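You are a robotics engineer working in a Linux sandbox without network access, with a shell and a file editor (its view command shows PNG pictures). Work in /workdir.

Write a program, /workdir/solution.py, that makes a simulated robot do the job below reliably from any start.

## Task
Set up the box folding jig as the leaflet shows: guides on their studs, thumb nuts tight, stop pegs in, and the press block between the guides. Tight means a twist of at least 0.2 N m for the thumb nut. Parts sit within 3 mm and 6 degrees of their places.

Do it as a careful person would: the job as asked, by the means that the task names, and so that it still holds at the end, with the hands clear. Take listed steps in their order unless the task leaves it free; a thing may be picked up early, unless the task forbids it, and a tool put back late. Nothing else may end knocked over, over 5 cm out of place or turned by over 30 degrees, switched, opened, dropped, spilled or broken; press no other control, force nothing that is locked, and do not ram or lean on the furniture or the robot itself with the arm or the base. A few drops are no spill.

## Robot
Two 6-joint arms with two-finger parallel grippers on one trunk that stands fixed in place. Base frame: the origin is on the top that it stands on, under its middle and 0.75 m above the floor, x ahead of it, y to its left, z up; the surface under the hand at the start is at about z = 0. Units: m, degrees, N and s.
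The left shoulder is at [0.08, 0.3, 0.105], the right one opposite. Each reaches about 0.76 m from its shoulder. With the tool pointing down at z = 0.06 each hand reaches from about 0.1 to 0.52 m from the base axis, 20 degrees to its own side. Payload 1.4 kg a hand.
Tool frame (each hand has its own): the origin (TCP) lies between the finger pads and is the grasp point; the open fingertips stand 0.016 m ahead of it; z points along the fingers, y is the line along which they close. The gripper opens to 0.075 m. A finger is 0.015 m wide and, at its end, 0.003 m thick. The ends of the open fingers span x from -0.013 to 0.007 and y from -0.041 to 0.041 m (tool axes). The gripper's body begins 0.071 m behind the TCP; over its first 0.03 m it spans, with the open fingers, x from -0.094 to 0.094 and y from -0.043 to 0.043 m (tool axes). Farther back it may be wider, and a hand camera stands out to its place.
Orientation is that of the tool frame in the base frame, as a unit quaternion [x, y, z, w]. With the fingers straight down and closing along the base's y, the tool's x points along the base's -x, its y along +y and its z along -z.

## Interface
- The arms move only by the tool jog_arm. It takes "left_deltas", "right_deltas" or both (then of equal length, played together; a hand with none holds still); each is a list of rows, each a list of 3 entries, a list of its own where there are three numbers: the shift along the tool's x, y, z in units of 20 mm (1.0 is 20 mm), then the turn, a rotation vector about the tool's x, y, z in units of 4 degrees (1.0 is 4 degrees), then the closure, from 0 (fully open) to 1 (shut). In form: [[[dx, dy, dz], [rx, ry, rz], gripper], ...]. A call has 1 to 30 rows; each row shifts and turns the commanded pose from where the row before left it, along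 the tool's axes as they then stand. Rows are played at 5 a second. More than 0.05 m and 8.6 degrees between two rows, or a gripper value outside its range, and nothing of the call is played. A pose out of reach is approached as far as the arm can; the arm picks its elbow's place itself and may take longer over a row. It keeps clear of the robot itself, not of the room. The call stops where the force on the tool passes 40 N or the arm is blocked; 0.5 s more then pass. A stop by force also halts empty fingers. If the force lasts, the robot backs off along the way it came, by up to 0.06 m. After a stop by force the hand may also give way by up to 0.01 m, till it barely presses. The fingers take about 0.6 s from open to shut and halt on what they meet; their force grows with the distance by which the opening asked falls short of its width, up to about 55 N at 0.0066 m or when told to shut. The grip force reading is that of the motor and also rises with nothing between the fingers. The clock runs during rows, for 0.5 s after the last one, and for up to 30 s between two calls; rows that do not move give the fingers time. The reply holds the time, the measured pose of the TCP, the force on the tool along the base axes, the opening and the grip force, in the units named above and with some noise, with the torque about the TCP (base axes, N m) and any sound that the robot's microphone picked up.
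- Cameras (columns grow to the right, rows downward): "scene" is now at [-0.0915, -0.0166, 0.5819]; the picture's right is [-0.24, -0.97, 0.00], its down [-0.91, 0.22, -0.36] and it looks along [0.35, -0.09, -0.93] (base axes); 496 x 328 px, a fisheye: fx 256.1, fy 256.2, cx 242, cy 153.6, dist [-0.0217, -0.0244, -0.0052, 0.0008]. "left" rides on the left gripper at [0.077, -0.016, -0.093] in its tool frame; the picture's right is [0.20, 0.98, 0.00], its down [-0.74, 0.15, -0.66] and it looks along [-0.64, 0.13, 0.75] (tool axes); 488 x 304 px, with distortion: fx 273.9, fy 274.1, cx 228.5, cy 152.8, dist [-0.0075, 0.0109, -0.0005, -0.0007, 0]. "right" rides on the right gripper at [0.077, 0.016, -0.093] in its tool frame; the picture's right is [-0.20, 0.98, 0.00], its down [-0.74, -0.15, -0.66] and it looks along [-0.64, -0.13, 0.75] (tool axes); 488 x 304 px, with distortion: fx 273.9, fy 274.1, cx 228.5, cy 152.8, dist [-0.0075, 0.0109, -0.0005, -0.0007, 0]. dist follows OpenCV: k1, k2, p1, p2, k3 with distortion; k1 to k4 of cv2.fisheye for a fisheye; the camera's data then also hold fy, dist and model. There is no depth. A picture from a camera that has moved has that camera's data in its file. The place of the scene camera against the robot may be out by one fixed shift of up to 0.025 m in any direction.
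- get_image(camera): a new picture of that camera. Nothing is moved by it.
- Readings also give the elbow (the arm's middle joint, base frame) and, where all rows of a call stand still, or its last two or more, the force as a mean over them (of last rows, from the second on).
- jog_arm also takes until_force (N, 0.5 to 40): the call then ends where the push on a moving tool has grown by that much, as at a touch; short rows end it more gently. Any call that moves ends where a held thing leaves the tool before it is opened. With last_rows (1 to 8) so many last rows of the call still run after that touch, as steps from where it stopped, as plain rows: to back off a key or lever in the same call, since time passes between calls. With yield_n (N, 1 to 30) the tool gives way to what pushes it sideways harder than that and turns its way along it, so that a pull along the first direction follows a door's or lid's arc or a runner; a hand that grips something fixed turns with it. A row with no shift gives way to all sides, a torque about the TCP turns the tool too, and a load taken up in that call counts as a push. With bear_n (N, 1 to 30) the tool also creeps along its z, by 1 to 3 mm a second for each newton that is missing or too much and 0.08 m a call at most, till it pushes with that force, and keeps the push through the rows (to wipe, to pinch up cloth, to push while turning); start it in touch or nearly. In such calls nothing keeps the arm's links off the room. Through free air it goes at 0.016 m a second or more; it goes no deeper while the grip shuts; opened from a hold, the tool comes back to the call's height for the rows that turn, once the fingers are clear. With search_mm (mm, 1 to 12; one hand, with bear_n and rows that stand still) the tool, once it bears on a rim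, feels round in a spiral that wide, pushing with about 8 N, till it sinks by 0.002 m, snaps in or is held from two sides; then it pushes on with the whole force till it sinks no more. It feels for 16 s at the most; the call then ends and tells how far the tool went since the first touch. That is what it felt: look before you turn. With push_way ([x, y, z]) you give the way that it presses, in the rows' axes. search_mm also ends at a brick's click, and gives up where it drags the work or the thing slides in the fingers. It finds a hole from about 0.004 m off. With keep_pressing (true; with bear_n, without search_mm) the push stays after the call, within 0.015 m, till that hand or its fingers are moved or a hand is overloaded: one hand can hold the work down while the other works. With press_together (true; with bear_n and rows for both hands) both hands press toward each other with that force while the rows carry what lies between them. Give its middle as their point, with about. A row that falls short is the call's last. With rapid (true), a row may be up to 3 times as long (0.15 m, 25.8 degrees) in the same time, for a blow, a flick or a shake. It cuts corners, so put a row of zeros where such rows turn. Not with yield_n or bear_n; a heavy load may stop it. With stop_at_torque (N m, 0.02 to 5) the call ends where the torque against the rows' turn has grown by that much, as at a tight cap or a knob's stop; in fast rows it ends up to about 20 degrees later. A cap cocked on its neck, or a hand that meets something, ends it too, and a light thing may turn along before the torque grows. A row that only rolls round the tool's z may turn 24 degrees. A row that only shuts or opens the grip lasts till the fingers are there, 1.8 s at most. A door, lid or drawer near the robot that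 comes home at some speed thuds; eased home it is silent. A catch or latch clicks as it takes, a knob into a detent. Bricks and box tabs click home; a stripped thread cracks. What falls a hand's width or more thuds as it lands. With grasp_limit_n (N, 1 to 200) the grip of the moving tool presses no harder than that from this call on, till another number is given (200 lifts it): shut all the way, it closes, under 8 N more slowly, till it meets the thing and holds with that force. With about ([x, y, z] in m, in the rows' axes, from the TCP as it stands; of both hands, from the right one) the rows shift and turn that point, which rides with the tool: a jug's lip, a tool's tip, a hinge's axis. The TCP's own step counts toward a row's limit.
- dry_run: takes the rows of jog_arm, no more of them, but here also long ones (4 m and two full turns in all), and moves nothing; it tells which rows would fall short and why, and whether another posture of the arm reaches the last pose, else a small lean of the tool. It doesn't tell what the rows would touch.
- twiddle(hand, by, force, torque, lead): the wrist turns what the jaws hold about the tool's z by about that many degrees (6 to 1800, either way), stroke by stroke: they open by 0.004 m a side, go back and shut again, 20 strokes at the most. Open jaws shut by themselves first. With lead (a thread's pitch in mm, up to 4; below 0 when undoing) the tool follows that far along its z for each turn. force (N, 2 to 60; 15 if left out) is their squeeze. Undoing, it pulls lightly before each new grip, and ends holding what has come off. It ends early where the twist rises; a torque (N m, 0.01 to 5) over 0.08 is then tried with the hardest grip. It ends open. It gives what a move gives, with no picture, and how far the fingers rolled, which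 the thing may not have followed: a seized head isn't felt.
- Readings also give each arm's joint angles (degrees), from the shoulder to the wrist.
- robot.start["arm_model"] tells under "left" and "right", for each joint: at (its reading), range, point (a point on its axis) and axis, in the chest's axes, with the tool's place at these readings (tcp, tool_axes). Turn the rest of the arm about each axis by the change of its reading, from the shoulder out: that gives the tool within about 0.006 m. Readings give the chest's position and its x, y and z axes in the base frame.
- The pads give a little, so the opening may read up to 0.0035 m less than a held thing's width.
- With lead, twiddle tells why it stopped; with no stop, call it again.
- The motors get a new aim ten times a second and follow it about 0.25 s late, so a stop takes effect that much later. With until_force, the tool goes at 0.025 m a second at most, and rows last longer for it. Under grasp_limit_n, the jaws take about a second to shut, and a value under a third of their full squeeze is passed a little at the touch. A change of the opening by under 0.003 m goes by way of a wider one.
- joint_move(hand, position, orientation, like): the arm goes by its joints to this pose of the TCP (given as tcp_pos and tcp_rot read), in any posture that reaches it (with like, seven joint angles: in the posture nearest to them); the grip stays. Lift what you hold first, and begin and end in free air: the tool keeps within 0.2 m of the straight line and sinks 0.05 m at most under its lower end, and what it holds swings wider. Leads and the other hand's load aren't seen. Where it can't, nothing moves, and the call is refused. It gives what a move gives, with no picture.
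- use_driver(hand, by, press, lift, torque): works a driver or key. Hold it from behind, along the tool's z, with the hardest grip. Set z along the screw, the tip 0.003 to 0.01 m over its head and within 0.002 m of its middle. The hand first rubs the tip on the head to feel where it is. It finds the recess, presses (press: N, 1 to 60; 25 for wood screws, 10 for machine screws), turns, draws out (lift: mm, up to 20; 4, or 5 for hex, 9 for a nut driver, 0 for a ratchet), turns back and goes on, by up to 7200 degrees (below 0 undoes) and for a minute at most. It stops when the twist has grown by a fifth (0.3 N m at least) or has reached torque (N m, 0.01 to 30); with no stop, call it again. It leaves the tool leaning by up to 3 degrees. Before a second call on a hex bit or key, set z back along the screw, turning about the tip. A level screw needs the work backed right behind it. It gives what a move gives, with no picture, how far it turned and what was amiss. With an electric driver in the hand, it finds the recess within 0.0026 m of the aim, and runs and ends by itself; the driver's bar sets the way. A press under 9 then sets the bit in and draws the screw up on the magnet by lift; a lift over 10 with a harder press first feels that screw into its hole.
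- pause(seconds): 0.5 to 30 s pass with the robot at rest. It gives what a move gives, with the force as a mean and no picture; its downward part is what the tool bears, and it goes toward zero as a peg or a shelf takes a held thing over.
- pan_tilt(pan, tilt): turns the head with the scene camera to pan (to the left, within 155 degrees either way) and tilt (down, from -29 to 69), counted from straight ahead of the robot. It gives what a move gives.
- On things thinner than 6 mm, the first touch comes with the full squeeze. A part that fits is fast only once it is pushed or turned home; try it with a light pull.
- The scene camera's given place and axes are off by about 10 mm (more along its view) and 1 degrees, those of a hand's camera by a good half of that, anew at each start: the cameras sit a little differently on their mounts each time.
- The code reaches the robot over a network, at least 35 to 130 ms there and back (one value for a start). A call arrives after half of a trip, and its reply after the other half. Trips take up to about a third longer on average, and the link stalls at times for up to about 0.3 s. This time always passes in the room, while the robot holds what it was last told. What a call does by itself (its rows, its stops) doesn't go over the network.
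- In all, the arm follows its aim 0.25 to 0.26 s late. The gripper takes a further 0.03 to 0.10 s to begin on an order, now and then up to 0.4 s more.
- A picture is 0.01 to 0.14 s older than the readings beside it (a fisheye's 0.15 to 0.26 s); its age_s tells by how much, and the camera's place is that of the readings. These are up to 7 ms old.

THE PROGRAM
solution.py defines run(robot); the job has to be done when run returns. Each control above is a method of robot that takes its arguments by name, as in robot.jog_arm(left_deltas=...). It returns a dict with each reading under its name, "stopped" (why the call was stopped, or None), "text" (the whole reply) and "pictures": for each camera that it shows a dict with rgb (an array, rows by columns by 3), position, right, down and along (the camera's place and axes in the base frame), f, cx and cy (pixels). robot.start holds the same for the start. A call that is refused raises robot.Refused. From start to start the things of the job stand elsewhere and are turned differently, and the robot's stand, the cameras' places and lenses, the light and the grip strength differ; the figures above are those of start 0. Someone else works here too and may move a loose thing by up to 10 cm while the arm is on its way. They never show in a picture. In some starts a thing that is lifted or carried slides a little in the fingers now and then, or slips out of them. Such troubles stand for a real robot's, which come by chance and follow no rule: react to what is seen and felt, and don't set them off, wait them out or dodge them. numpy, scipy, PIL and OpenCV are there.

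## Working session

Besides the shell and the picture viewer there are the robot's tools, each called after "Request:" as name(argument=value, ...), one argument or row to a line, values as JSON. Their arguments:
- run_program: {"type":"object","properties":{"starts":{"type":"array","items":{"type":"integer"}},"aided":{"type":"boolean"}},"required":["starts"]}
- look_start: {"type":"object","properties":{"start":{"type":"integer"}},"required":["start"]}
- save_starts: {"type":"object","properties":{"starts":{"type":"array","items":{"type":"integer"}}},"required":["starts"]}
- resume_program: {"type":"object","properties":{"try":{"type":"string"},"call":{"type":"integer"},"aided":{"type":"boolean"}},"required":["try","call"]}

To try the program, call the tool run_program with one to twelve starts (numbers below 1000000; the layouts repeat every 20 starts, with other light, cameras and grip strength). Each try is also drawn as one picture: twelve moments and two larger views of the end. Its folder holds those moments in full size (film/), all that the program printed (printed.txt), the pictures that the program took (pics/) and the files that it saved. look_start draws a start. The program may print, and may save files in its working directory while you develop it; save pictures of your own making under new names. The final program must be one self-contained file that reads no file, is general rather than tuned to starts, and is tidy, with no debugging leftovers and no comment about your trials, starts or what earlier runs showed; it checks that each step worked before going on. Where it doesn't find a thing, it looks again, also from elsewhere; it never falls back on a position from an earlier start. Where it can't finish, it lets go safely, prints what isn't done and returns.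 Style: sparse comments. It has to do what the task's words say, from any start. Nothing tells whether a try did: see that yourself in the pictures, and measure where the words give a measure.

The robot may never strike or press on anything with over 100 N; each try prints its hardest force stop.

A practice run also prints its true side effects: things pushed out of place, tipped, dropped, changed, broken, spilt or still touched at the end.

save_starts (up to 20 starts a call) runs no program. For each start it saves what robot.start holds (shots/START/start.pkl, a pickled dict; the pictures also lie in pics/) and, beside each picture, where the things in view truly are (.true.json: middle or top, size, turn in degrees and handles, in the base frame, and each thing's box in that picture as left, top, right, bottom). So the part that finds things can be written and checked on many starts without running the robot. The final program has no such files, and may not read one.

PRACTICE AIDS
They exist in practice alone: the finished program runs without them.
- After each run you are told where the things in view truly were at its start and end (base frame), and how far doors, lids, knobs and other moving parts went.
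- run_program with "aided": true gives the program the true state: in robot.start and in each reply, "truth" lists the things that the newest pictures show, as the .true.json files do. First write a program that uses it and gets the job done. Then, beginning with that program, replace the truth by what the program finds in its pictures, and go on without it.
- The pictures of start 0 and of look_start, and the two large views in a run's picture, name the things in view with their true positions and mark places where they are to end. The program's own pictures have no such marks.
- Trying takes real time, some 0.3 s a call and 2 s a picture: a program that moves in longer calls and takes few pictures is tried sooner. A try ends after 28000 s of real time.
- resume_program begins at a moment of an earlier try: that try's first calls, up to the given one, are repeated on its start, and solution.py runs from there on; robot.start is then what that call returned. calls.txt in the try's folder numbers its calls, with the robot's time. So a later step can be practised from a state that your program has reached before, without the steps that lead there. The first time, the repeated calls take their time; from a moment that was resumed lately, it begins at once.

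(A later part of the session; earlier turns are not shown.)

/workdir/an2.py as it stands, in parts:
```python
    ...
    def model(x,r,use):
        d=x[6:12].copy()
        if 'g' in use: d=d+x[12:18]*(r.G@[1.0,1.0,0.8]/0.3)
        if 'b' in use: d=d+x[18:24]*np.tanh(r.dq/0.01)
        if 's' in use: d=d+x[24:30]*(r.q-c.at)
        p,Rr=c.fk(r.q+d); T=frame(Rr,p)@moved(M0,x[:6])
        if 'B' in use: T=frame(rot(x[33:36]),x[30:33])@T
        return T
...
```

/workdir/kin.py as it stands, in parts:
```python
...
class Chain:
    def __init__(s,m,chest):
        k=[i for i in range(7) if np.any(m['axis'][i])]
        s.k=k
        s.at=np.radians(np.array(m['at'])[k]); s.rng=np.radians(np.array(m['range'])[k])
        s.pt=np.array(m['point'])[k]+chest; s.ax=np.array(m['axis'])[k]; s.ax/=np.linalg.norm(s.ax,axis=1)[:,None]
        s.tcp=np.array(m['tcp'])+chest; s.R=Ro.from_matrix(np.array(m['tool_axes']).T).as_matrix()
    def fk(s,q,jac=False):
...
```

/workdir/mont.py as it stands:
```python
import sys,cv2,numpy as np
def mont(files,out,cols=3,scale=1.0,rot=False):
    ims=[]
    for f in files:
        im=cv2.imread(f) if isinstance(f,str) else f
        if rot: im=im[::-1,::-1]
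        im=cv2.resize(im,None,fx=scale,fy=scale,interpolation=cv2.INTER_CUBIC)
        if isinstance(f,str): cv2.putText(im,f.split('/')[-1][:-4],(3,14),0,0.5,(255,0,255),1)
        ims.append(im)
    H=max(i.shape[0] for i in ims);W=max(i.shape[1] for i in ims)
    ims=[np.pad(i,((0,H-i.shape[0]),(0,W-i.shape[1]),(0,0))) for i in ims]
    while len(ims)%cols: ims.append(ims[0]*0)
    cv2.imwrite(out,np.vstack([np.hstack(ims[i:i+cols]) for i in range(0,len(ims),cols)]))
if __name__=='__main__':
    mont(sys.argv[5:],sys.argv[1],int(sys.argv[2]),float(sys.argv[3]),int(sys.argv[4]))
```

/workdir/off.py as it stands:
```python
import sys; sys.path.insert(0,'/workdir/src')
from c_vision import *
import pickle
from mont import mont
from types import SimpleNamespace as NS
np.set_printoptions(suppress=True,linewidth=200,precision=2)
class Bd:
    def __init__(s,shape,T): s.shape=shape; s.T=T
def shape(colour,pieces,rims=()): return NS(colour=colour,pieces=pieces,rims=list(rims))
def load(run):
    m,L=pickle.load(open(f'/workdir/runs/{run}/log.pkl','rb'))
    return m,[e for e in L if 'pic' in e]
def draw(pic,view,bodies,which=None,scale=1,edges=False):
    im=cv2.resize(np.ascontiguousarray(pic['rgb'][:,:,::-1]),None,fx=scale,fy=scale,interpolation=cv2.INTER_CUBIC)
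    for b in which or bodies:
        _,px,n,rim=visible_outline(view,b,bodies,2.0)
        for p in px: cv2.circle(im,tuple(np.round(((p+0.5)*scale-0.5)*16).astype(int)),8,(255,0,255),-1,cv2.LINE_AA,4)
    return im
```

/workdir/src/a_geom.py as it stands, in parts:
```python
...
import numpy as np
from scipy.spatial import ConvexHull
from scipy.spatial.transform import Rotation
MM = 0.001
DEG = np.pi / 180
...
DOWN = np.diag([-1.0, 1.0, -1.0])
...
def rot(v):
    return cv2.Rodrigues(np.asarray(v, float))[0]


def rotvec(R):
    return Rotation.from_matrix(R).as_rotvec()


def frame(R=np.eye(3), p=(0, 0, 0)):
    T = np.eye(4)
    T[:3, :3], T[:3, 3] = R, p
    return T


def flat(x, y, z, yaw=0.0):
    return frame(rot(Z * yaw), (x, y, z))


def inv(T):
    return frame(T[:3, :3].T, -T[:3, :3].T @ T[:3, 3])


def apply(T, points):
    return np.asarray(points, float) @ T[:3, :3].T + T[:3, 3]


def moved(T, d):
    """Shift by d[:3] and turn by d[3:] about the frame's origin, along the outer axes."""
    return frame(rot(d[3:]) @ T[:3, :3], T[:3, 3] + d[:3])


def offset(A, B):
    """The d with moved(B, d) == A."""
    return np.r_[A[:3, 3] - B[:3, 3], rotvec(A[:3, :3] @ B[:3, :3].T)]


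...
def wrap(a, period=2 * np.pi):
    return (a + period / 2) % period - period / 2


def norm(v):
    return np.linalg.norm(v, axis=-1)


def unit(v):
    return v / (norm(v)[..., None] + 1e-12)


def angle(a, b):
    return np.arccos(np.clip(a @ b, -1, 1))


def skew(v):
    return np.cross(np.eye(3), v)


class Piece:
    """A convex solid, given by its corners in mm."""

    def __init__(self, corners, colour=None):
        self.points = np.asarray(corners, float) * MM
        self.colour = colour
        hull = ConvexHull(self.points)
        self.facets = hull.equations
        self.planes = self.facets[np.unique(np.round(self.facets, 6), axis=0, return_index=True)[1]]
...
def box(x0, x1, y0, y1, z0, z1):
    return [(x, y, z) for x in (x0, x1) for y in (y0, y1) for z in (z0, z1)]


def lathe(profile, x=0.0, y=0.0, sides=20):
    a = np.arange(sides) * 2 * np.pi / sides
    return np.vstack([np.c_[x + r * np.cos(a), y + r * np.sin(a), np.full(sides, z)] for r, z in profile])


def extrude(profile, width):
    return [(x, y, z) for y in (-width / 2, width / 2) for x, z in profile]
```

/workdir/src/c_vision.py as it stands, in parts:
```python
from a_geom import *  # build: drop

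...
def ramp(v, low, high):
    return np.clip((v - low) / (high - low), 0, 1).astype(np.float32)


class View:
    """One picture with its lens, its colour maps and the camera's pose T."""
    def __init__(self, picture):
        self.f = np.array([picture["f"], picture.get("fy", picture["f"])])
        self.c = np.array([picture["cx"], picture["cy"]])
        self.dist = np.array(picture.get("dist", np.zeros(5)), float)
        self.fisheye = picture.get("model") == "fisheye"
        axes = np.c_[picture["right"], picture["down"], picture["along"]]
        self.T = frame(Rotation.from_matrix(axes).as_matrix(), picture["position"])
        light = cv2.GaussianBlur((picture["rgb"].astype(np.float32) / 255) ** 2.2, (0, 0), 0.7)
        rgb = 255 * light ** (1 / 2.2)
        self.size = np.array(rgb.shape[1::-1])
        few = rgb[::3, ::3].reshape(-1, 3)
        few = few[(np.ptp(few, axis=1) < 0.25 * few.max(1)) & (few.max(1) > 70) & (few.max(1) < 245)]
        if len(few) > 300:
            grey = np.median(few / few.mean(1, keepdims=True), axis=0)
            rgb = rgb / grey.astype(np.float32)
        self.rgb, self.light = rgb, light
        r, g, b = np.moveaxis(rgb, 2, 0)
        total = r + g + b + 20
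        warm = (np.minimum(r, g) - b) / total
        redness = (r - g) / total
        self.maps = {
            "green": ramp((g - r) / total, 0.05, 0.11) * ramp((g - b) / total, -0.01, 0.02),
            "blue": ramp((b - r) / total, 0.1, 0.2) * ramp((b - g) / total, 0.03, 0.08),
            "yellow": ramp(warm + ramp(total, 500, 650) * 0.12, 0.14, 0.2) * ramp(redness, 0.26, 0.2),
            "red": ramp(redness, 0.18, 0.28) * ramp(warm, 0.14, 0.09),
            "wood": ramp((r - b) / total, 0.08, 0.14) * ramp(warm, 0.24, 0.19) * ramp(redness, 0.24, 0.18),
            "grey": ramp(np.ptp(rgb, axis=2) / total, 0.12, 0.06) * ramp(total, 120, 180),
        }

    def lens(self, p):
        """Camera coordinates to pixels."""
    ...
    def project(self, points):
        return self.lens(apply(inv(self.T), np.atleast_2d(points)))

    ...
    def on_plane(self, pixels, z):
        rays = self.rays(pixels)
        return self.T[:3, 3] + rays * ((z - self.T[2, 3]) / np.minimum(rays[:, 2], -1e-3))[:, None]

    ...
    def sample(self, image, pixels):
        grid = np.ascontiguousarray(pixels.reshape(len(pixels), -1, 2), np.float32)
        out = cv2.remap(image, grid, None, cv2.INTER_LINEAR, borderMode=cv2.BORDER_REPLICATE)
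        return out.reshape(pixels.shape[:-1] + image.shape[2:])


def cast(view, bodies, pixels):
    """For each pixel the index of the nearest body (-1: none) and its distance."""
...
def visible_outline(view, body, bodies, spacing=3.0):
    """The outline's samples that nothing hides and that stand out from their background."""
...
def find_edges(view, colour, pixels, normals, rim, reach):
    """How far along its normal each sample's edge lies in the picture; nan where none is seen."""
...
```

```bash
cd /workdir; cat > src/b_shapes.py <<'E'
from a_geom import *  # build: drop


# ---------------------------------------------------------------- the things
# The world frame lies on the table under the middle of the plate, x away from the robot.

BOARD_TOP, PLATE_TOP, STUD_TOP, FOOT = 8 * MM, 20 * MM, 41 * MM, 8 * MM
STUDS = {"near": (-114.5, 0, np.pi), "far": (114.5, 0, 0.0),
         "left": (0, 123.5, np.pi / 2), "right": (0, -123.5, -np.pi / 2)}
PEG_HOLES = {"near left": (-96, 105), "far right": (96, -105)}
HOLDER = (-130, -100, -312, -208)


class Shape:
    """Convex pieces, rims of holes, the period of the turn about z and the ways to lie at rest."""

    def __init__(self, colour, pieces, rims=(), period=2 * np.pi, rests=()):
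        self.colour, self.pieces, self.rims, self.period = colour, pieces, rims, period
        self.points = np.vstack([piece.points for piece in pieces])
        self.centre = (self.points.min(0) + self.points.max(0)) / 2
        self.radius = norm(self.points - self.centre).max()
        self.rests = [np.eye(3), *rests]
        edges = [piece.points[piece.edges[:, :2]] for piece in pieces]
        skin = np.vstack([np.linspace(a, b, int(norm(b - a) / (3 * MM)) + 2) for a, b in np.vstack(edges)])
        self.skin = skin[np.unique(np.round(skin / (2.5 * MM)), axis=0, return_index=True)[1]]


class Body:
    def __init__(self, shape, T=np.eye(4), name=""):
        self.shape, self.T, self.name = shape, T, name
        self.found = self.placed = False

    @property
    def centre(self):
        return apply(self.T, self.shape.centre)


def ring(x, y, z, r):
    return lathe([(r, z)], x, y, 16) * MM, 1


def guide(colour, width):
    """Its origin lies under the stud's hole, its wall toward -x."""
    foot = extrude([(-51, 0), (15.6, 0), (15.6, 8.5), (-51, 8.5)], width - 0.02)
    wall = extrude([(-52, 0), (-38.4, 0), (-38.4, 44.2), (-44.3, 44.2), (-52, 24.2)], width)
    return Shape(colour, [Piece(foot, colour), Piece(wall, colour)], [ring(0, 0, 8.5, 3.6), ring(-23.9, 0, 8.5, 3.5)],
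                 rests=[rot(X * np.pi / 2), rot(-X * np.pi / 2), rot(-Y * np.pi / 2)])


def finger(side):
    """In the tool frame, with the jaws shut."""
    levels = [(12.9, 12.3, 6.4, 6.9, -5.4, -0.3, 2.65), (-14.1, -14.1, 6.4, 7.2, -28.4, 0.5, 7.16),
              (-50, -50, 8.4, 7, -61, 2.95, 22.4), (-71, -71, 9, 7, -70, 4.7, 26)]
    cuts = np.array([[(a, inner, z), (b, outer, z), (c, inner, back), (c, outer, back)]
                     for z, back, a, b, c, inner, outer in levels]) * (1, side, 1)
    return Shape("dark", [Piece(np.vstack(cuts[k:k + 2]), "dark" if k < 2 else None) for k in range(3)])


GUIDES = {"blue": guide("blue", 57.5), "yellow": guide("yellow", 41.6)}
NUT = Shape("yellow", [Piece(lathe([(12.8, 5.5), (12.8, 16.5)], sides=24), "yellow"),
                       Piece(lathe([(8, 0), (8, 5.6)], sides=12))], [ring(0, 0, 16.5, 3.27)], period=0)
PEG = Shape("red", [Piece(lathe([(8, 0.4), (8, 24.3), (5.3, 32)]), "red"),
                    Piece(lathe([(3, -9), (4, -7), (4, 0.5)], sides=10))], period=0, rests=[rot(Y * np.pi / 2)])
BLOCK = Shape("wood", [Piece(box(-58.2, 58.2, -67.8, 67.8, 0, 12.1), "wood"), Piece(lathe([(11, 12), (11, 50)])),
                       Piece(lathe([(11, 48), (18, 55), (18, 60.3), (14, 66)]), "wood")], period=np.pi)
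FINGERS = {side: finger(side) for side in (1, -1)}
HAND = Shape("dark", [Piece(box(-94, 15, -52, 52, -130, -71))])
CAMERA = Shape("dark", [Piece(box(-17, 17, -17, 17, -28, 5))])

BOARD = Body(Shape("grey", [Piece(box(-160, 160, -370, 370, 7.9, 8), "grey")]), name="board")
PLATE = Body(Shape("steel", [Piece(box(-134.5, 134.5, -143.5, 143.5, 8, 20))],
                   [ring(x, y, 20, 4.5) for x, y in PEG_HOLES.values()]), name="plate")
MAT = Body(Shape("green", [Piece(box(-60.1, 60.1, -69.1, 69.1, 20.2, 20.4), "green")]), name="mat")
PINS = Body(Shape("steel", [Piece(lathe([(3, 20), (3, top)], x - back * np.cos(a), y - back * np.sin(a), 8))
                            for x, y, a in STUDS.values() for back, top in ((0, 41), (24, 32))]), name="studs")
RACK = Body(Shape("white", [Piece(box(*HOLDER, 8, 20))]), name="peg holder")
TABLE = Body(Shape("table", [Piece(box(-300, 300, -500, 500, -20, 0))]), name="table")
LEAFLET = Body(Shape("paper", [Piece(extrude([(160, 0), (353, 265), (353, 0)], 420))]), name="leaflet")
FIXED = [BOARD, PLATE, MAT, PINS, RACK]


def ground(x, y):
    """The height of the fixed surface at a place."""
    x, y = x / MM, y / MM
    if (abs(x) < 134.5 and abs(y) < 143.5) or (HOLDER[0] < x < HOLDER[1] and HOLDER[2] < y < HOLDER[3]):
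        return PLATE_TOP
    return BOARD_TOP if abs(x) < 160 and abs(y) < 370 else 0.0


def resting(shape, R, x, y):
    """The pose of a thing turned by R that rests with its middle at x, y."""
    T = frame(R, np.r_[x, y, 0] - R @ shape.centre)
    plugged = shape is PEG and R[2, 2] > 0.9
    T[2, 3] = ground(x, y) - (0 if plugged else (shape.points @ R[2]).min())
    return T
E
python - <<'E'
s=open('/workdir/src/c_vision.py').read()
s=s.replace("from a_geom import *","from b_shapes import *")
s=s.replace('''            "grey": ramp(np.ptp(rgb, axis=2) / total, 0.12, 0.06) * ramp(total, 120, 180),
''','''            "grey": ramp(np.ptp(rgb, axis=2) / total, 0.12, 0.06) * ramp(total, 120, 180),
            "dark": ramp(rgb.max(2), 95, 65) * ramp(np.ptp(rgb, axis=2), 26, 14),
''')
s+='''

def sees(view, body):
    p = apply(inv(view.T), body.centre)
    reach = norm(p)
    return reach < body.shape.radius or angle(p / reach, Z) < 0.9 + 0.4 * view.fisheye + body.shape.radius / reach


def edge_samples(view, body, bodies, reach):
    """Outline points in the world, the pixel gradient of each and how far off its edge is seen."""
    points, pixels, normals, rim = visible_outline(view, body, bodies, 3.0 if reach < 5 else 6.0)
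    if not len(points):
        return points, points, np.zeros(0)
    miss = find_edges(view, body.shape.colour, pixels, normals, rim, reach)
    if body is BOARD:
        beyond = pixels + normals * (np.nan_to_num(miss) + 4)[:, None]
        facing = ((points - view.T[:3, 3]) * np.sign(points) * (np.abs(points) > (0.159, 0.369, 1))).sum(1) < 0
        miss[(view.sample(view.maps["wood"], beyond)[:, 0] < 0.5) | (points[:, 0] > 0.155) | facing] = np.nan
    world = apply(body.T, points)
    seen = apply(inv(view.T), world)
    gradient = np.stack([((view.lens(seen + 1e-5 * e) - pixels) * normals).sum(1) / 1e-5 for e in np.eye(3)], 1)
    return world, gradient @ view.T[:3, :3].T, miss


def fit(view, doubt, used, bodies, loose=None, riding=(), reaches=(12, 8, 5, 3, 3)):
    """Moves the camera and the loose bodies until the outlines of the used bodies lie on the picture's edges.

    doubt and the values of loose are covariances of poses; riding bodies move with the camera.
    Gives the covariances afterwards and, for each body, the counts of samples and of those that fit.
    """
    loose = loose or {}
    slot = {body: slice(6 * k + 6, 6 * k + 12) for k, body in enumerate(loose)}
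    prior = np.linalg.inv(block_diag(doubt, *loose.values()))
    bodies = [body for body in bodies if sees(view, body)]
    total = np.zeros(len(prior))
    for reach in reaches:
        rows, misses, owners, tally = [np.zeros((0, len(prior)))], [np.zeros(0)], [], {}
        for body in used:
            if body in bodies:
                world, gradient, miss = edge_samples(view, body, bodies, reach)
                J = np.zeros((len(miss), len(prior)))
                if body not in riding:
                    J[:, :6] = -np.c_[gradient, np.cross(world - view.T[:3, 3], gradient)]
                if body in slot:
                    J[:, slot[body]] = np.c_[gradient, np.cross(world - body.T[:3, 3], gradient)]
                ok = np.isfinite(miss)
                rows.append(J[ok])
                misses.append(miss[ok])
                owners += [body] * ok.sum()
                tally[body] = [len(miss), 0]
        J, miss = np.vstack(rows), np.concatenate(misses)
        step = np.zeros(len(prior))
        for scale in (0.7, 0.35, 0.25, 0.25):
            weight = (1 + ((miss - J @ step) / (reach * scale)) ** 2) ** -2 / (0.25 * reach) ** 2
            H = J.T @ (J * weight[:, None]) + prior
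            step = np.linalg.solve(H, J.T @ (weight * miss) - prior @ total)
        total += step
        before, view.T = view.T, moved(view.T, step[:6])
        for body in loose:
            body.T = moved(body.T, step[slot[body]])
        for body in riding:
            body.T = view.T @ inv(before) @ body.T
    for body, good in zip(owners, np.abs(miss - J @ step) < 1.0):
        tally[body][1] += good
    cov = np.linalg.inv(H)
    return {view: cov[:6, :6], **{body: cov[k, k] for body, k in slot.items()}}, tally


def paint(view, bodies, grow=0):
    """The bodies' silhouette; without grow only their coloured pieces."""
    mask = np.zeros(view.size[::-1], np.uint8)
    for body in bodies:
        for piece in body.shape.pieces:
            seen = apply(inv(view.T) @ body.T, piece.points)
            if (grow or piece.colour) and seen[:, 2].min() > 0.005:
                corners = np.clip(view.lens(seen), -2000, 2000) * 16
                cv2.fillConvexPoly(mask, cv2.convexHull(corners.astype(np.int32)), 1, shift=4)
    return cv2.dilate(mask, np.ones((2 * grow + 1,) * 2, np.uint8))


def colour_share(view, body, bodies):
    """How many pixels of a body should be in sight, and which share of them has its colour."""
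    rows, columns = np.nonzero(cv2.erode(paint(view, [body]), np.ones((3, 3), np.uint8)))
    stride = len(rows) // 300 + 1
    rows, columns = rows[::stride], columns[::stride]
    if not len(rows):
        return 0, 0.0
    own = cast(view, bodies, np.c_[columns, rows].astype(float))[0] == bodies.index(body)
    return own.sum() * stride, view.maps[body.shape.colour][rows, columns][own].sum() / max(own.sum(), 1)


def slide(view, body, evidence, reach):
    """The best sum of evidence under the body's silhouette within reach, its area and its shift in pixels."""
    mask = paint(view, [body])
    x, y, w, h = cv2.boundingRect(mask)
    if not w:
        return -1.0, 1, np.zeros(2)
    padded = cv2.copyMakeBorder(evidence, reach, reach, reach, reach, cv2.BORDER_CONSTANT, value=0)
    window = padded[y:y + h + 2 * reach, x:x + w + 2 * reach]
    scores = cv2.matchTemplate(window, mask[y:y + h, x:x + w].astype(np.float32), cv2.TM_CCORR)
    _, best, _, at = cv2.minMaxLoc(scores)
    return best, int(mask.sum()), np.array(at, float) - reach


def search(view, shape, evidence, tumbled=False):
    """Poses of a shape that cover blobs of the evidence, the best first, each with score and area."""
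    blobs = cv2.morphologyEx((evidence > 0.3).astype(np.uint8), cv2.MORPH_OPEN, np.ones((2, 2), np.uint8))
    _, _, stats, centres = cv2.connectedComponentsWithStats(blobs)
    results = []
    for k in 1 + np.argsort(-stats[1:, 4])[:8]:
        spot = view.on_plane(centres[k], BOARD_TOP + shape.centre[2])[0]
        probe = Body(shape, resting(shape, np.eye(3), *spot[:2]))
        if not 0.2 < stats[k, 4] / max(paint(view, [probe]).sum(), 1) < 6:
            continue
        for n, rest in enumerate(shape.rests if tumbled else shape.rests[:1]):
            period = 2 * np.pi if n else shape.period
            for yaw in np.arange(0, period + 1e-6, 15 * DEG)[:-1] if period else [0.0]:
                place, R = spot, rot(Z * yaw) @ rest
                for reach in (int(stats[k, 2:4].max()) // 2 + 3, 4):
                    probe.T = resting(shape, R, *place[:2])
                    score, area, shift = slide(view, probe, evidence, reach)
                    place = view.on_plane(view.project(probe.centre) + shift, probe.centre[2])[0]
                results.append((score, area, resting(shape, R, *place[:2])))
    return sorted(results, key=lambda result: -result[0])
'''
open('/workdir/src/c_vision.py','w').write(s)
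s=open('/workdir/src/a_geom.py').read()
s=s.replace("from scipy.spatial import ConvexHull","from scipy.linalg import block_diag\nfrom scipy.spatial import ConvexHull")
s=s.replace('''class Piece:''','''def spread(*sigmas):
    """A pose's covariance from deviations in mm (three) and degrees (three)."""
    return np.diag(np.multiply(sigmas, np.repeat([MM, DEG], 3)) ** 2)


def carried(arm):
    """How a small motion of a frame moves another that is fixed to it at the distance arm."""
    return np.block([[np.eye(3), -skew(arm)], [np.zeros((3, 3)), np.eye(3)]])


class Piece:''')
open('/workdir/src/a_geom.py','w').write(s)
import sys; sys.path.insert(0,'/workdir/src')
from c_vision import *
print(skew(np.array([1.,2,3]))@np.array([4.,5,6]),np.cross([1,2,3],[4,5,6]))
print([len(s.skin) for s in (NUT,PEG,BLOCK,GUIDES['blue'],FINGERS[1],HAND,CAMERA)])
E
```

```text
[-3.  6. -3.] [-3  6 -3]
[196, 260, 880, 353, 340, 364, 140]
```

```bash
cd /workdir; cat > /tmp/t.py <<'E'
import sys; sys.path.insert(0,'/workdir')
from off import *
import time
F,M=pickle.load(open('/workdir/fing.pkl','rb')); M=dict(M)
def tool(e,h): return frame(Rotation.from_quat(e[h+'_tcp_rot']).as_matrix(),e[h+'_tcp_pos'])
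ims=[]
for k in range(20):
    d=pickle.load(open(f'/workdir/shots/{k}/start.pkl','rb'))
    for h in ('left','right'):
        v=View(d['pictures'][h]); v.T=inv(tool(d,h))@v.T
        B=[Body(FINGERS[s],flat(0,s*0.0375,0)) for s in (1,-1)]; t=time.time()
        cov,tal=fit(v,spread(7,4,7,.4,.4,.4),B,B,reaches=(40,30,20,12,8,5,3,3))
        m=paint(v,B)>0
        print(k,h,offset(v.T,M[f'{k}{h}'])*([1000]*3+[57.3]*3),[tuple(map(int,x)) for x in tal.values()],np.percentile(v.rgb[m].max(1),[50,90]),np.percentile(np.ptp(v.rgb[m],axis=1),[50,90]),round(time.time()-t,2))
E
python /tmp/t.py
```

```text
0 left [-0.15 -0.25  0.01 -0.09  0.07 -0.07] [(98, 94), (111, 98)] [41.63 53.76] [2.09 7.09] 0.05
0 right [ 0.12  0.16  0.36  0.11 -0.15 -0.  ] [(107, 86), (96, 85)] [42.84 50.31] [1.54 6.6 ] 0.05
1 left [-0.09 -0.17  0.08 -0.04 -0.   -0.06] [(109, 107), (120, 105)] [46.76 65.95] [1.93 5.32] 0.05
1 right [-0.1   0.31  0.06  0.13  0.03  0.06] [(117, 103), (105, 99)] [54.82 63.42] [1.64 7.5 ] 0.05
2 left [-0.19 -0.11 -0.15 -0.06  0.14 -0.02] [(101, 97), (113, 95)] [43.4  59.55] [2.07 4.89] 0.05
2 right [-0.26  0.11 -0.09  0.08  0.16 -0.01] [(114, 89), (105, 89)] [36.82 44.64] [2.09 6.21] 0.05
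3 left [-0.12 -0.19  0.03 -0.05  0.04 -0.06] [(104, 103), (112, 101)] [44.67 58.29] [1.69 3.41] 0.05
3 right [-0.   -0.05  0.11  0.02 -0.02 -0.03] [(123, 112), (105, 97)] [51.58 60.57] [1.79 8.68] 0.05
4 left [-0.01 -0.43  0.16 -0.16 -0.04 -0.09] [(102, 94), (115, 72)] [38.01 51.65] [1.44 3.04] 0.05
4 right [-0.2   0.13 -0.02  0.05  0.1   0.04] [(125, 113), (110, 98)] [47.88 60.35] [1.59 6.25] 0.05
5 left [-0.1   0.01 -0.02 -0.01  0.06  0.01] [(109, 108), (114, 85)] [42.43 56.81] [2.   3.99] 0.05
5 right [-0.14  0.12 -0.07  0.03  0.07  0.03] [(116, 112), (107, 92)] [58.94 65.28] [2.42 9.26] 0.05
6 left [-0.28 -0.26 -0.22 -0.09  0.2  -0.06] [(101, 96), (113, 61)] [35.65 47.84] [1.03 3.58] 0.05
6 right [-0.05  0.24  0.12  0.07 -0.02  0.07] [(125, 111), (110, 97)] [46.27 55.31] [2.14 6.48] 0.05
7 left [-0.14  0.37  0.04  0.01  0.12  0.16] [(105, 102), (110, 94)] [48.08 59.68] [2.09 4.48] 0.05
7 right [-0.1   0.5   0.21  0.13 -0.05  0.17] [(118, 100), (100, 92)] [47.74 55.41] [1.94 5.64] 0.05
8 left [-0.03 -0.21  0.15 -0.13 -0.03 -0.01] [(101, 91), (109, 98)] [44.13 55.33] [1.47 7.41] 0.05
8 right [ 0.33 -0.34  0.1  -0.07 -0.15 -0.12] [(107, 92), (103, 91)] [43.26 52.28] [1.52 6.54] 0.05
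9 left [-0.11  0.25 -0.1   0.01  0.11  0.12] [(105, 103), (117, 96)] [41.99 54.73] [2.2  4.61] 0.05
9 right [-0.14  0.33  0.05  0.11  0.03  0.09] [(117, 99), (103, 92)] [40.36 47.68] [2.1  7.16] 0.05
10 left [ 0.2  -0.18  0.4  -0.07 -0.23 -0.04] [(93, 89), (111, 105)] [45.72 62.66] [2.06 6.07] 0.05
10 right [ 0.01  0.08  0.15  0.05 -0.05  0.01] [(127, 116), (105, 101)] [57.45 65.01] [2.57 7.68] 0.05
11 left [ 0.08 -0.04  0.19 -0.06 -0.08  0.03] [(101, 93), (111, 103)] [52.47 66.26] [1.51 4.8 ] 0.05
11 right [-0.11 -0.19 -0.02 -0.05  0.06 -0.05] [(119, 104), (106, 103)] [57.97 68.17] [1.84 8.08] 0.05
12 left [-0.13 -0.08  0.07 -0.03  0.05 -0.03] [(101, 101), (112, 94)] [42.66 56.22] [2.17 7.12] 0.05
12 right [-0.09  0.33  0.13  0.12 -0.02  0.1 ] [(131, 110), (100, 95)] [45.49 53.83] [1.61 4.75] 0.05
13 left [-0.    0.35 -0.16  0.03  0.05  0.16] [(103, 93), (115, 89)] [41.98 55.35] [1.84 5.41] 0.05
13 right [ 0.03  0.14  0.27  0.05 -0.1   0.05] [(126, 107), (105, 98)] [49.82 54.82] [1.96 6.02] 0.05
14 left [-0.22 -0.35  0.09 -0.14  0.09 -0.1 ] [(105, 102), (121, 95)] [53.53 71.66] [1.51 4.66] 0.05
14 right [-0.1   0.02  0.01  0.04  0.04 -0.02] [(115, 103), (103, 89)] [48.82 58.42] [1.78 8.93] 0.05
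15 left [-0.32 -0.76 -0.31 -0.13  0.18 -0.25] [(99, 93), (112, 69)] [42.94 56.02] [2.48 7.06] 0.05
15 right [-0.06 -0.01  0.17  0.02  0.01  0.  ] [(132, 119), (111, 106)] [51.76 60.89] [2.64 7.71] 0.06
16 left [-0.17 -0.14 -0.03 -0.05  0.1  -0.04] [(108, 106), (119, 92)] [38.75 51.18] [1.99 4.48] 0.06
16 right [-0.3   0.49  0.02  0.2   0.12  0.09] [(112, 88), (97, 80)] [37.94 44.83] [1.52 5.39] 0.05
17 left [-0.07 -0.14  0.09 -0.07  0.01 -0.02] [(103, 103), (117, 87)] [52.36 70.63] [1.88 4.13] 0.05
17 right [-0.01  0.13  0.14  0.05 -0.03  0.03] [(118, 103), (104, 101)] [60.04 69.59] [1.98 7.6 ] 0.06
18 left [ 0.32  0.24  0.22  0.12 -0.17  0.04] [(104, 61), (120, 57)] [65.12 83.81] [ 2.63 12.2 ] 0.05
18 right [ 0.05  0.3   0.15  0.08 -0.07  0.09] [(117, 99), (102, 99)] [60.86 70.93] [2.39 9.22] 0.05
19 left [-0.23  0.3  -0.21  0.01  0.18  0.14] [(103, 94), (112, 87)] [42.67 52.44] [2.4  5.58] 0.05
19 right [ 0.02  0.02  0.22  0.03 -0.05 -0.  ] [(131, 103), (102, 93)] [38.66 44.54] [1.43 6.94] 0.06
```

```bash
cd /workdir; sed -i 's/"dark": ramp(rgb.max(2), 95, 65)/"dark": ramp(rgb.max(2), 110, 80)/' src/c_vision.py
cat > src/d_arm.py <<'E'
from c_vision import *  # build: drop


# ---------------------------------------------------------------- the arms

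class Chain:
    """An arm's kinematics in the base frame, for one set of joint angles or many."""

    def __init__(self, model, chest):
        self.real = [i for i, axis in enumerate(model["axis"]) if np.any(axis)]
        self.rest = np.radians(model["at"])[self.real]
        self.limits = np.radians(model["range"])[self.real]
        self.points = np.array(model["point"])[self.real] + chest
        self.axes = unit(np.array(model["axis"])[self.real])
        self.home = frame(Rotation.from_matrix(np.transpose(model["tool_axes"])).as_matrix(), model["tcp"] + chest)
        self.twists = np.zeros((6, 4, 4))
        for twist, axis, point in zip(self.twists, self.axes, self.points):
            twist[:3, :3], twist[:3, 3] = skew(axis), np.cross(point, axis)

    def forward(self, q):
        """The tool's pose and its Jacobian."""
        a = (q - self.rest)[..., None, None]
        steps = np.eye(4) + np.sin(a) * self.twists + (1 - np.cos(a)) * (self.twists @ self.twists)
        for j in range(1, 6):
            steps[..., j, :, :] = steps[..., j - 1, :, :] @ steps[..., j, :, :]
        T = steps[..., 5, :, :] @ self.home
        axes = (steps[..., :3, :3] @ self.axes[..., None])[..., 0]
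        points = (steps[..., :3, :3] @ self.points[..., None])[..., 0] + steps[..., :3, 3]
        return T, np.swapaxes(np.concatenate([np.cross(axes, T[..., None, :3, 3] - points), axes], -1), -1, -2)

    def inverse(self, goal, q=None):
        """Joint angles for a pose, and whether they reach it; the limits are not looked at."""
        if q is None:
            wrist = goal[..., :3, 3] - 0.04 * goal[..., :3, 0] - 0.18 * goal[..., :3, 2] - self.points[0]
            azimuth = np.arctan2(wrist[..., 1], wrist[..., 0])
            yaw = np.arctan2(-goal[..., 0, 1] - goal[..., 1, 0], goal[..., 1, 1] - goal[..., 0, 0])
            q = np.tile(self.rest, goal.shape[:-2] + (1,))
            q[..., 0], q[..., 5] = azimuth * self.axes[0, 2], wrap(yaw - azimuth) * self.axes[5, 2]
        weight = np.repeat([1.0, 0.2], 3)
        for _ in range(20):
            T, J = self.forward(q)
            turn = np.cross(T[..., :3, :3], goal[..., :3, :3], axis=-2).sum(-1) / 2
            miss = np.concatenate([goal[..., :3, 3] - T[..., :3, 3], turn], -1) * weight
            if norm(miss).max() < 1e-6:
                break
            Jt = np.swapaxes(J, -1, -2) * weight
            step = np.linalg.solve(Jt @ np.swapaxes(Jt, -1, -2) + 1e-6 * np.eye(6), Jt @ miss[..., None])[..., 0]
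            q = q + step / np.maximum(np.abs(step).max(-1, keepdims=True) / 0.4, 1)
        return q, norm(miss) < 1e-4
E
cat > /tmp/exp1.py <<'E'
import sys; sys.path.insert(0,'/workdir/src')
from d_arm import *
import pickle
def run(robot):
    st=dict(robot.start); LOG=[]; rng=np.random.default_rng(0)
    for h,p in (('left',(0.44,0.08,0.09)),('right',(0.34,-0.1,0.09))):
        c=Chain(st['arm_model'][h],np.array([0,0,0.105]))
        def read(): return frame(Rotation.from_quat(st[h+'_tcp_rot']).as_matrix(),st[h+'_tcp_pos'])
        def Q(): return c.inverse(read(),np.radians(st[h+'_joint angles'])[c.real])[0]
        T0=frame(rot(Z*(0.9 if h=='left' else -0.5))@DOWN,p)
        st.update(robot.joint_move(hand=h,position=list(p),orientation=list(Rotation.from_matrix(T0[:3,:3]).as_quat())))
        cmd=[T0]
        def play(qs):
            rows=[]
            for T in c.forward(np.array(qs))[0]:
                d=inv(cmd[0])@T; n=int(max(norm(d[:3,3])/0.048,norm(rotvec(d[:3,:3]))/(8.4*DEG)))+1; A=cmd[0]; o=offset(T,A)
                for k in range(1,n+1):
                    B=moved(A,o*k/n); d=inv(cmd[0])@B; rows.append([list(d[:3,3]/0.02),list(rotvec(d[:3,:3])/(4*DEG)),0.5]); cmd[0]=B
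            st.update(robot.jog_arm(**{h+'_deltas':rows}))
            if st['stopped'] or 'reach' in st['text']: print(st['text'])
        half=np.array([0.45,1.8,1.0,1.45,1.2,0.85])*DEG; mid=np.array([0,-0.35,0,0,0,0])*DEG
        for var in ('edge','relax','dither','slow'):
            for i in range(36):
                size=[0.001,0.002,0.004,0.008,0.02,0.02][i%6]
                q0=Q(); T=read(); v=unit(rng.normal(size=3)-(T[:3,3]-p)/0.012)*size
                G=frame(T0[:3,:3],T[:3,3]+v); q1=c.inverse(G,q0)[0]; dq=q1-q0; s=np.sign(dq)*(np.abs(dq)>0.05*DEG)
                n=2 if size<0.005 else 4
                if var=='slow': n*=3
                qs=[q0+mid+s*half+dq*k/n for k in range(0,n+1)]
                if var in('relax','slow'): qs+=[qs[-1],q1+mid]
                if var=='dither': qs+=[q1+mid+np.where(s==0,1,s)*half*a*(-1)**k for k,a in enumerate((1.6,1.6,1.45,1.3,1.15,1.0,0.85,0.7,0))]
                play(qs); q2=Q(); e=read()[:3,3]-G[:3,3]
                st.update(robot.pause(seconds=1.5)); q3=Q()
                LOG.append((h,var,size,q0,q1,q2,q3,e,read()[:3,3]-G[:3,3],st[h+'_wrist_force']))
        st.update(robot.joint_move(hand=h,position=[0.3,0.4*(1 if h=='left' else -1),0.12],orientation=[0,1,0,0]))
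    pickle.dump(LOG,open('log.pkl','wb'))
E
cp /tmp/exp1.py solution.py
```

```text
(no output)
```

Request:
run_program(
  starts=[7,13],
)

```text
start 7: the program ran to its end; ended at 1285 s after 580 calls; force stops 0; side effects: none; picture: runs/007_start7/film.png
truly, at the start (base frame, m): blue guide middle [0.438, 0.255, 0.03], turned -87.0 degrees; blue guide middle [0.433, 0.363, 0.03], turned -96.0 degrees; yellow guide middle [0.308, 0.264, 0.03], turned -93.0 degrees; yellow guide middle [0.308, 0.367, 0.03], turned -83.0 degrees; stop peg middle [0.25, -0.172, 0.032], turned 90.0 degrees; stop peg middle [0.25, -0.238, 0.032], turned 90.0 degrees; wooden press block middle [0.435, -0.205, 0.041], turned -90.0 degrees; thumb nut middle [0.317, -0.132, 0.016], turned 90.0 degrees; thumb nut middle [0.317, -0.184, 0.016], turned 90.0 degrees; thumb nut middle [0.317, -0.236, 0.016], turned 90.0 degrees; thumb nut middle [0.317, -0.288, 0.016], turned 90.0 degrees; jig plate middle [0.365, 0.055, 0.025], turned -90.0 degrees; white parts board middle [0.365, 0.055, 0.01], turned -90.0 degrees; jig leaflet middle [0.622, 0.055, 0.133], turned -90.0 degrees
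truly, at the end (base frame, m): blue guide middle [0.438, 0.255, 0.03], turned -87.0 degrees; blue guide middle [0.433, 0.363, 0.03], turned -96.0 degrees; yellow guide middle [0.308, 0.264, 0.03], turned -93.0 degrees; yellow guide middle [0.308, 0.367, 0.03], turned -83.0 degrees; stop peg middle [0.25, -0.172, 0.032], turned 90.0 degrees; stop peg middle [0.25, -0.238, 0.032], turned 90.0 degrees; wooden press block middle [0.435, -0.205, 0.041], turned -90.0 degrees; thumb nut middle [0.317, -0.132, 0.016], turned 90.0 degrees; thumb nut middle [0.317, -0.184, 0.016], turned 90.0 degrees; thumb nut middle [0.317, -0.236, 0.016], turned 90.0 degrees; thumb nut middle [0.317, -0.288, 0.016], turned 90.0 degrees; jig plate middle [0.365, 0.055, 0.025], turned -90.0 degrees; white parts board middle [0.365, 0.055, 0.01], turned -90.0 degrees
time_s: 239.1
left_tcp_pos: [0.4577, 0.0658, 0.0825]
left_tcp_rot: [-0.434, 0.901, -0.004, 0.003]
left_wrist_force: [-7.3, 3.6, -1.0]
left_torque: [-0.02, -0.12, -0.03]
left_width: 0.0381
left_grip_force: 0.0
left_joint angles: [25.2, 49.0, 0.0, 44.5, 85.9, 90.0, 76.6]
left_elbow: [0.2579, 0.2068, 0.2778]
left hand out of reach, approached as far as the arm can: row 4 (row 4: joint 4 at its end (1 is at the shoulder); short by 0.006 m and 0.0 degrees)
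right_tcp_pos: [0.3965, -0.2926, 0.1275]
right_tcp_rot: [0.005, 1.0, 0.01, -0.017]
right_wrist_force: [0.3, -0.3, 1.1]
right_torque: [-0.04, 0.03, 0.03]
right_width: 0.075
right_grip_force: 0.0
right_joint angles: [0.6, 26.4, 0.0, 71.8, 83.7, 88.8, 1.1]
right_elbow: [0.197, -0.299, 0.341]
left joints allow a turn about the tool's z of: [0.0, -40.0]
chest position: [0.0002, 0.0, 0.1049]
chest axes: [[1.0, 0.0, 0.0], [0.0, 1.0, 0.0], [0.0, 0.0, 1.0]]
head pan, tilt: [-4.8, 44.7]

start 13: the program ran to its end; ended at 1269 s after 580 calls; force stops 0; side effects: none; picture: runs/007_start13/film.png
truly, at the start (base frame, m): blue guide middle [0.433, 0.266, 0.03], turned -86.0 degrees; blue guide middle [0.433, 0.363, 0.03], turned -96.0 degrees; yellow guide middle [0.308, 0.264, 0.03], turned -93.0 degrees; yellow guide middle [0.308, 0.367, 0.03], turned -83.0 degrees; stop peg middle [0.25, -0.172, 0.032], turned 90.0 degrees; stop peg middle [0.25, -0.238, 0.032], turned 90.0 degrees; wooden press block middle [0.435, -0.205, 0.041], turned -90.0 degrees; thumb nut middle [0.327, -0.122, 0.016], turned -75.0 degrees; thumb nut middle [0.317, -0.184, 0.016], turned 90.0 degrees; thumb nut middle [0.317, -0.236, 0.016], turned 90.0 degrees; thumb nut middle [0.317, -0.288, 0.016], turned 90.0 degrees; jig plate middle [0.365, 0.055, 0.025], turned -90.0 degrees; white parts board middle [0.365, 0.055, 0.01], turned -90.0 degrees; jig leaflet middle [0.622, 0.055, 0.133], turned -90.0 degrees
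truly, at the end (base frame, m): blue guide middle [0.388, 0.243, 0.03], turned -90.0 degrees; blue guide middle [0.433, 0.363, 0.03], turned -96.0 degrees; yellow guide middle [0.308, 0.264, 0.03], turned -93.0 degrees; yellow guide middle [0.308, 0.367, 0.03], turned -83.0 degrees; stop peg middle [0.25, -0.172, 0.032], turned 90.0 degrees; stop peg middle [0.25, -0.238, 0.032], turned 90.0 degrees; wooden press block middle [0.435, -0.205, 0.041], turned -90.0 degrees; thumb nut middle [0.327, -0.122, 0.016], turned -75.0 degrees; thumb nut middle [0.317, -0.184, 0.016], turned 90.0 degrees; thumb nut middle [0.317, -0.236, 0.016], turned 90.0 degrees; thumb nut middle [0.317, -0.288, 0.016], turned 90.0 degrees; jig plate middle [0.365, 0.056, 0.025], turned -90.0 degrees; white parts board middle [0.365, 0.055, 0.01], turned -90.0 degrees
time_s: 236.5
left_tcp_pos: [0.4576, 0.0666, 0.0814]
left_tcp_rot: [-0.435, 0.9, 0.0, 0.001]
left_wrist_force: [-6.5, 3.4, -3.1]
left_torque: [-0.08, -0.05, -0.03]
left_width: 0.037
left_grip_force: 0.1
left_joint angles: [25.1, 49.6, 0.0, 43.8, 86.6, 90.1, 76.7]
left_elbow: [0.2601, 0.2062, 0.2759]
left hand out of reach, approached as far as the arm can: row 5 (row 5: joint 4 at its end (1 is at the shoulder); short by 0.005 m and 0.0 degrees)
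right_tcp_pos: [0.3978, -0.2933, 0.1265]
right_tcp_rot: [-0.002, 1.0, 0.009, -0.01]
right_wrist_force: [-0.3, 0.1, -0.2]
right_torque: [0.01, -0.02, 0.03]
right_width: 0.075
right_grip_force: 0.1
right_joint angles: [0.6, 25.9, 0.0, 72.6, 82.7, 88.9, 0.2]
right_elbow: [0.195, -0.299, 0.343]
left joints allow a turn about the tool's z of: [0.0, -40.0]
chest position: [-0.0001, 0.0, 0.1052]
chest axes: [[1.0, 0.0, 0.0], [0.0, 1.0, 0.0], [0.0, 0.0, 1.0]]
head pan, tilt: [-3.4, 32.3]
```

```bash
cd /workdir; python - <<'E'
import pickle,numpy as np
np.set_printoptions(suppress=True,linewidth=200,precision=2)
for run in ('007_start7','007_start13'):
    L=pickle.load(open(f'runs/{run}/log.pkl','rb'))
    for h in ('left','right'):
        for var in ('edge','relax','dither','slow'):
            E=[e for e in L if e[0]==h and e[1]==var]
            e=np.array([x[7] for x in E])*1000; e2=np.array([x[8] for x in E])*1000
            dq=np.degrees([x[4]-x[3] for x in E]); er=np.degrees([x[5]-x[4] for x in E]); s=np.sign(dq)
            # residual after per-direction mean
            res=er.copy()
            for j in range(6):
                for k in (1,-1): res[s[:,j]==k,j]-=np.median(er[s[:,j]==k,j])
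            print(run[4:],h,var.ljust(6),'rms',np.sqrt((e**2).mean(0)),'creep',np.sqrt(((e2-e)**2).mean(0)),'up',np.array([np.median(er[s[:,j]>0,j]) for j in range(6)]),'dn',np.array([np.median(er[s[:,j]<0,j]) for j in range(6)]),'res',res.std(0))
E
```

```text
start7 left edge   rms [1.32 0.9  0.99] creep [0.54 0.47 0.22] up [ 0.07 -0.11 -0.07  0.01  0.2   0.08] dn [-0.05  0.2   0.32  0.18 -0.12 -0.19] res [0.09 0.26 0.48 0.34 0.09 0.11]
start7 left relax  rms [5.53 2.87 4.71] creep [0.13 0.12 0.11] up [ 0.01 -0.05  0.21  0.01 -0.01  0.08] dn [ 0.07 -0.01 -0.05  0.13 -0.04 -0.03] res [0.1  0.78 1.92 0.79 0.07 0.19]
start7 left dither rms [13.08  5.32  3.68] creep [0.11 0.11 0.08] up [ 0.11 -0.63  1.73  0.58 -0.08  0.58] dn [ 0.12 -1.1   1.5   1.58 -0.14  0.41] res [0.13 0.29 0.65 0.56 0.11 0.18]
start7 left slow   rms [9.68 4.57 2.48] creep [0.35 0.2  0.15] up [ 0.17 -0.21  0.72   nan  0.   -0.14] dn [ 0.14 -1.65  0.77  1.53  0.05  0.26] res [0.23 0.38 0.33 0.47 0.09 0.21]
start7 right edge   rms [1.24 0.96 2.54] creep [0.45 0.25 0.34] up [ 0.05  0.33 -0.03  0.21  0.17 -0.09] dn [-0.01 -0.49  0.03  0.01 -0.23  0.04] res [0.11 0.2  0.24 0.25 0.12 0.19]
start7 right relax  rms [1.13 0.64 2.68] creep [0.15 0.11 0.11] up [ 0.02  0.28 -0.2   0.07  0.01 -0.07] dn [ 0.05 -0.35  0.1   0.15 -0.01  0.07] res [0.09 0.19 0.26 0.24 0.06 0.13]
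start7 right dither rms [1.01 0.89 2.41] creep [0.08 0.11 0.08] up [-0.08  0.34 -0.24  0.27  0.16 -0.17] dn [-0.06 -0.3  -0.17  0.21 -0.08 -0.18] res [0.09 0.28 0.26 0.23 0.12 0.16]
start7 right slow   rms [1.3  0.68 2.62] creep [0.11 0.1  0.11] up [-0.04  0.49 -0.52  0.04  0.   -0.36] dn [ 0.01 -0.04  0.01  0.24  0.02 -0.33] res [0.11 0.24 0.26 0.24 0.09 0.28]
start13 left edge   rms [1.44 0.95 0.84] creep [0.6  0.36 0.25] up [ 0.1  -0.29  0.28 -0.23  0.09  0.04] dn [ 0.01 -0.11  0.64 -0.2  -0.15 -0.06] res [0.1  0.25 0.42 0.31 0.09 0.15]
start13 left relax  rms [3.57 1.69 3.85] creep [0.11 0.13 0.13] up [-0.03 -0.45  0.8  -0.42 -0.05 -0.04] dn [ 0.06 -0.32  0.72 -0.42  0.02  0.08] res [0.1  0.56 1.31 0.54 0.07 0.17]
start13 left dither rms [7.89 4.69 6.77] creep [0.17 0.15 0.07] up [ 0.11 -0.06  2.06 -0.25   nan  0.65] dn [ 0.2  -0.63  1.9  -0.2   0.86  0.38] res [0.11 0.29 0.47 0.44 0.19 0.16]
start13 left slow   rms [8.05 3.   5.02] creep [0.11 0.11 0.07] up [ 0.21 -0.12  1.24  0.2    nan  0.97] dn [ 0.22 -0.37  1.48  0.06  0.3   0.4 ] res [0.12 0.27 0.42 0.47 0.13 0.21]
start13 right edge   rms [1.47 1.27 1.77] creep [0.35 0.23 0.46] up [ 0.07  0.24 -0.17  0.23  0.16  0.24] dn [-0.01 -0.17  0.14 -0.03 -0.24 -0.07] res [0.13 0.2  0.28 0.23 0.15 0.19]
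start13 right relax  rms [0.86 0.84 1.8 ] creep [0.1 0.1 0.1] up [-0.06  0.31 -0.19  0.23 -0.   -0.06] dn [ 0.08 -0.01 -0.    0.09 -0.   -0.21] res [0.09 0.19 0.25 0.22 0.13 0.21]
start13 right dither rms [1.01 0.78 2.51] creep [0.06 0.09 0.08] up [-0.05  0.59 -0.09  0.26  0.03 -0.08] dn [-0.03 -0.26 -0.1  -0.05 -0.25 -0.29] res [0.1  0.3  0.17 0.16 0.13 0.13]
start13 right slow   rms [1.29 0.83 2.01] creep [0.13 0.12 0.08] up [ 0.03  0.46 -0.35  0.14  0.1  -0.26] dn [ 0.16  0.11 -0.16  0.12 -0.   -0.35] res [0.08 0.21 0.28 0.21 0.17 0.2 ]
numpy/_core/fromnumeric.py:3860: RuntimeWarning: Mean of empty slice.
  return _methods._mean(a, axis=axis, dtype=dtype,
numpy/_core/_methods.py:144: RuntimeWarning: invalid value encountered in scalar divide
  ret = ret.dtype.type(ret / rcount)
```

```bash
cd /workdir; ls -l --time-style=full-iso solution.py runs/007_start7 runs/007_start13 | cut -c30-; nproc; free -g | head -2
```

```text
 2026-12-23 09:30:41.695238522 +0000 solution.py



970 1970-01-01 00:00:00.000000000 +0000 calls.txt
096 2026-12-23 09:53:09.569292645 +0000 film
487 1970-01-01 00:00:00.000000000 +0000 film.png
738 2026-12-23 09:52:34.734900402 +0000 log.pkl
096 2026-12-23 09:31:26.869712111 +0000 pics
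935 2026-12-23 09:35:22.825974354 +0000 printed.txt
352 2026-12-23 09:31:26.364892865 +0000 solution.py



976 1970-01-01 00:00:00.000000000 +0000 calls.txt
096 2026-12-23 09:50:31.113299761 +0000 film
614 1970-01-01 00:00:00.000000000 +0000 film.png
738 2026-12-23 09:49:50.583035131 +0000 log.pkl
096 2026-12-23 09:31:27.740321508 +0000 pics
938 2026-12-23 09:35:31.695239865 +0000 printed.txt
352 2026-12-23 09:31:27.232962627 +0000 solution.py
2
               total        used        free      shared  buff/cache   available
Mem:               3           0           3           0           0           3
```

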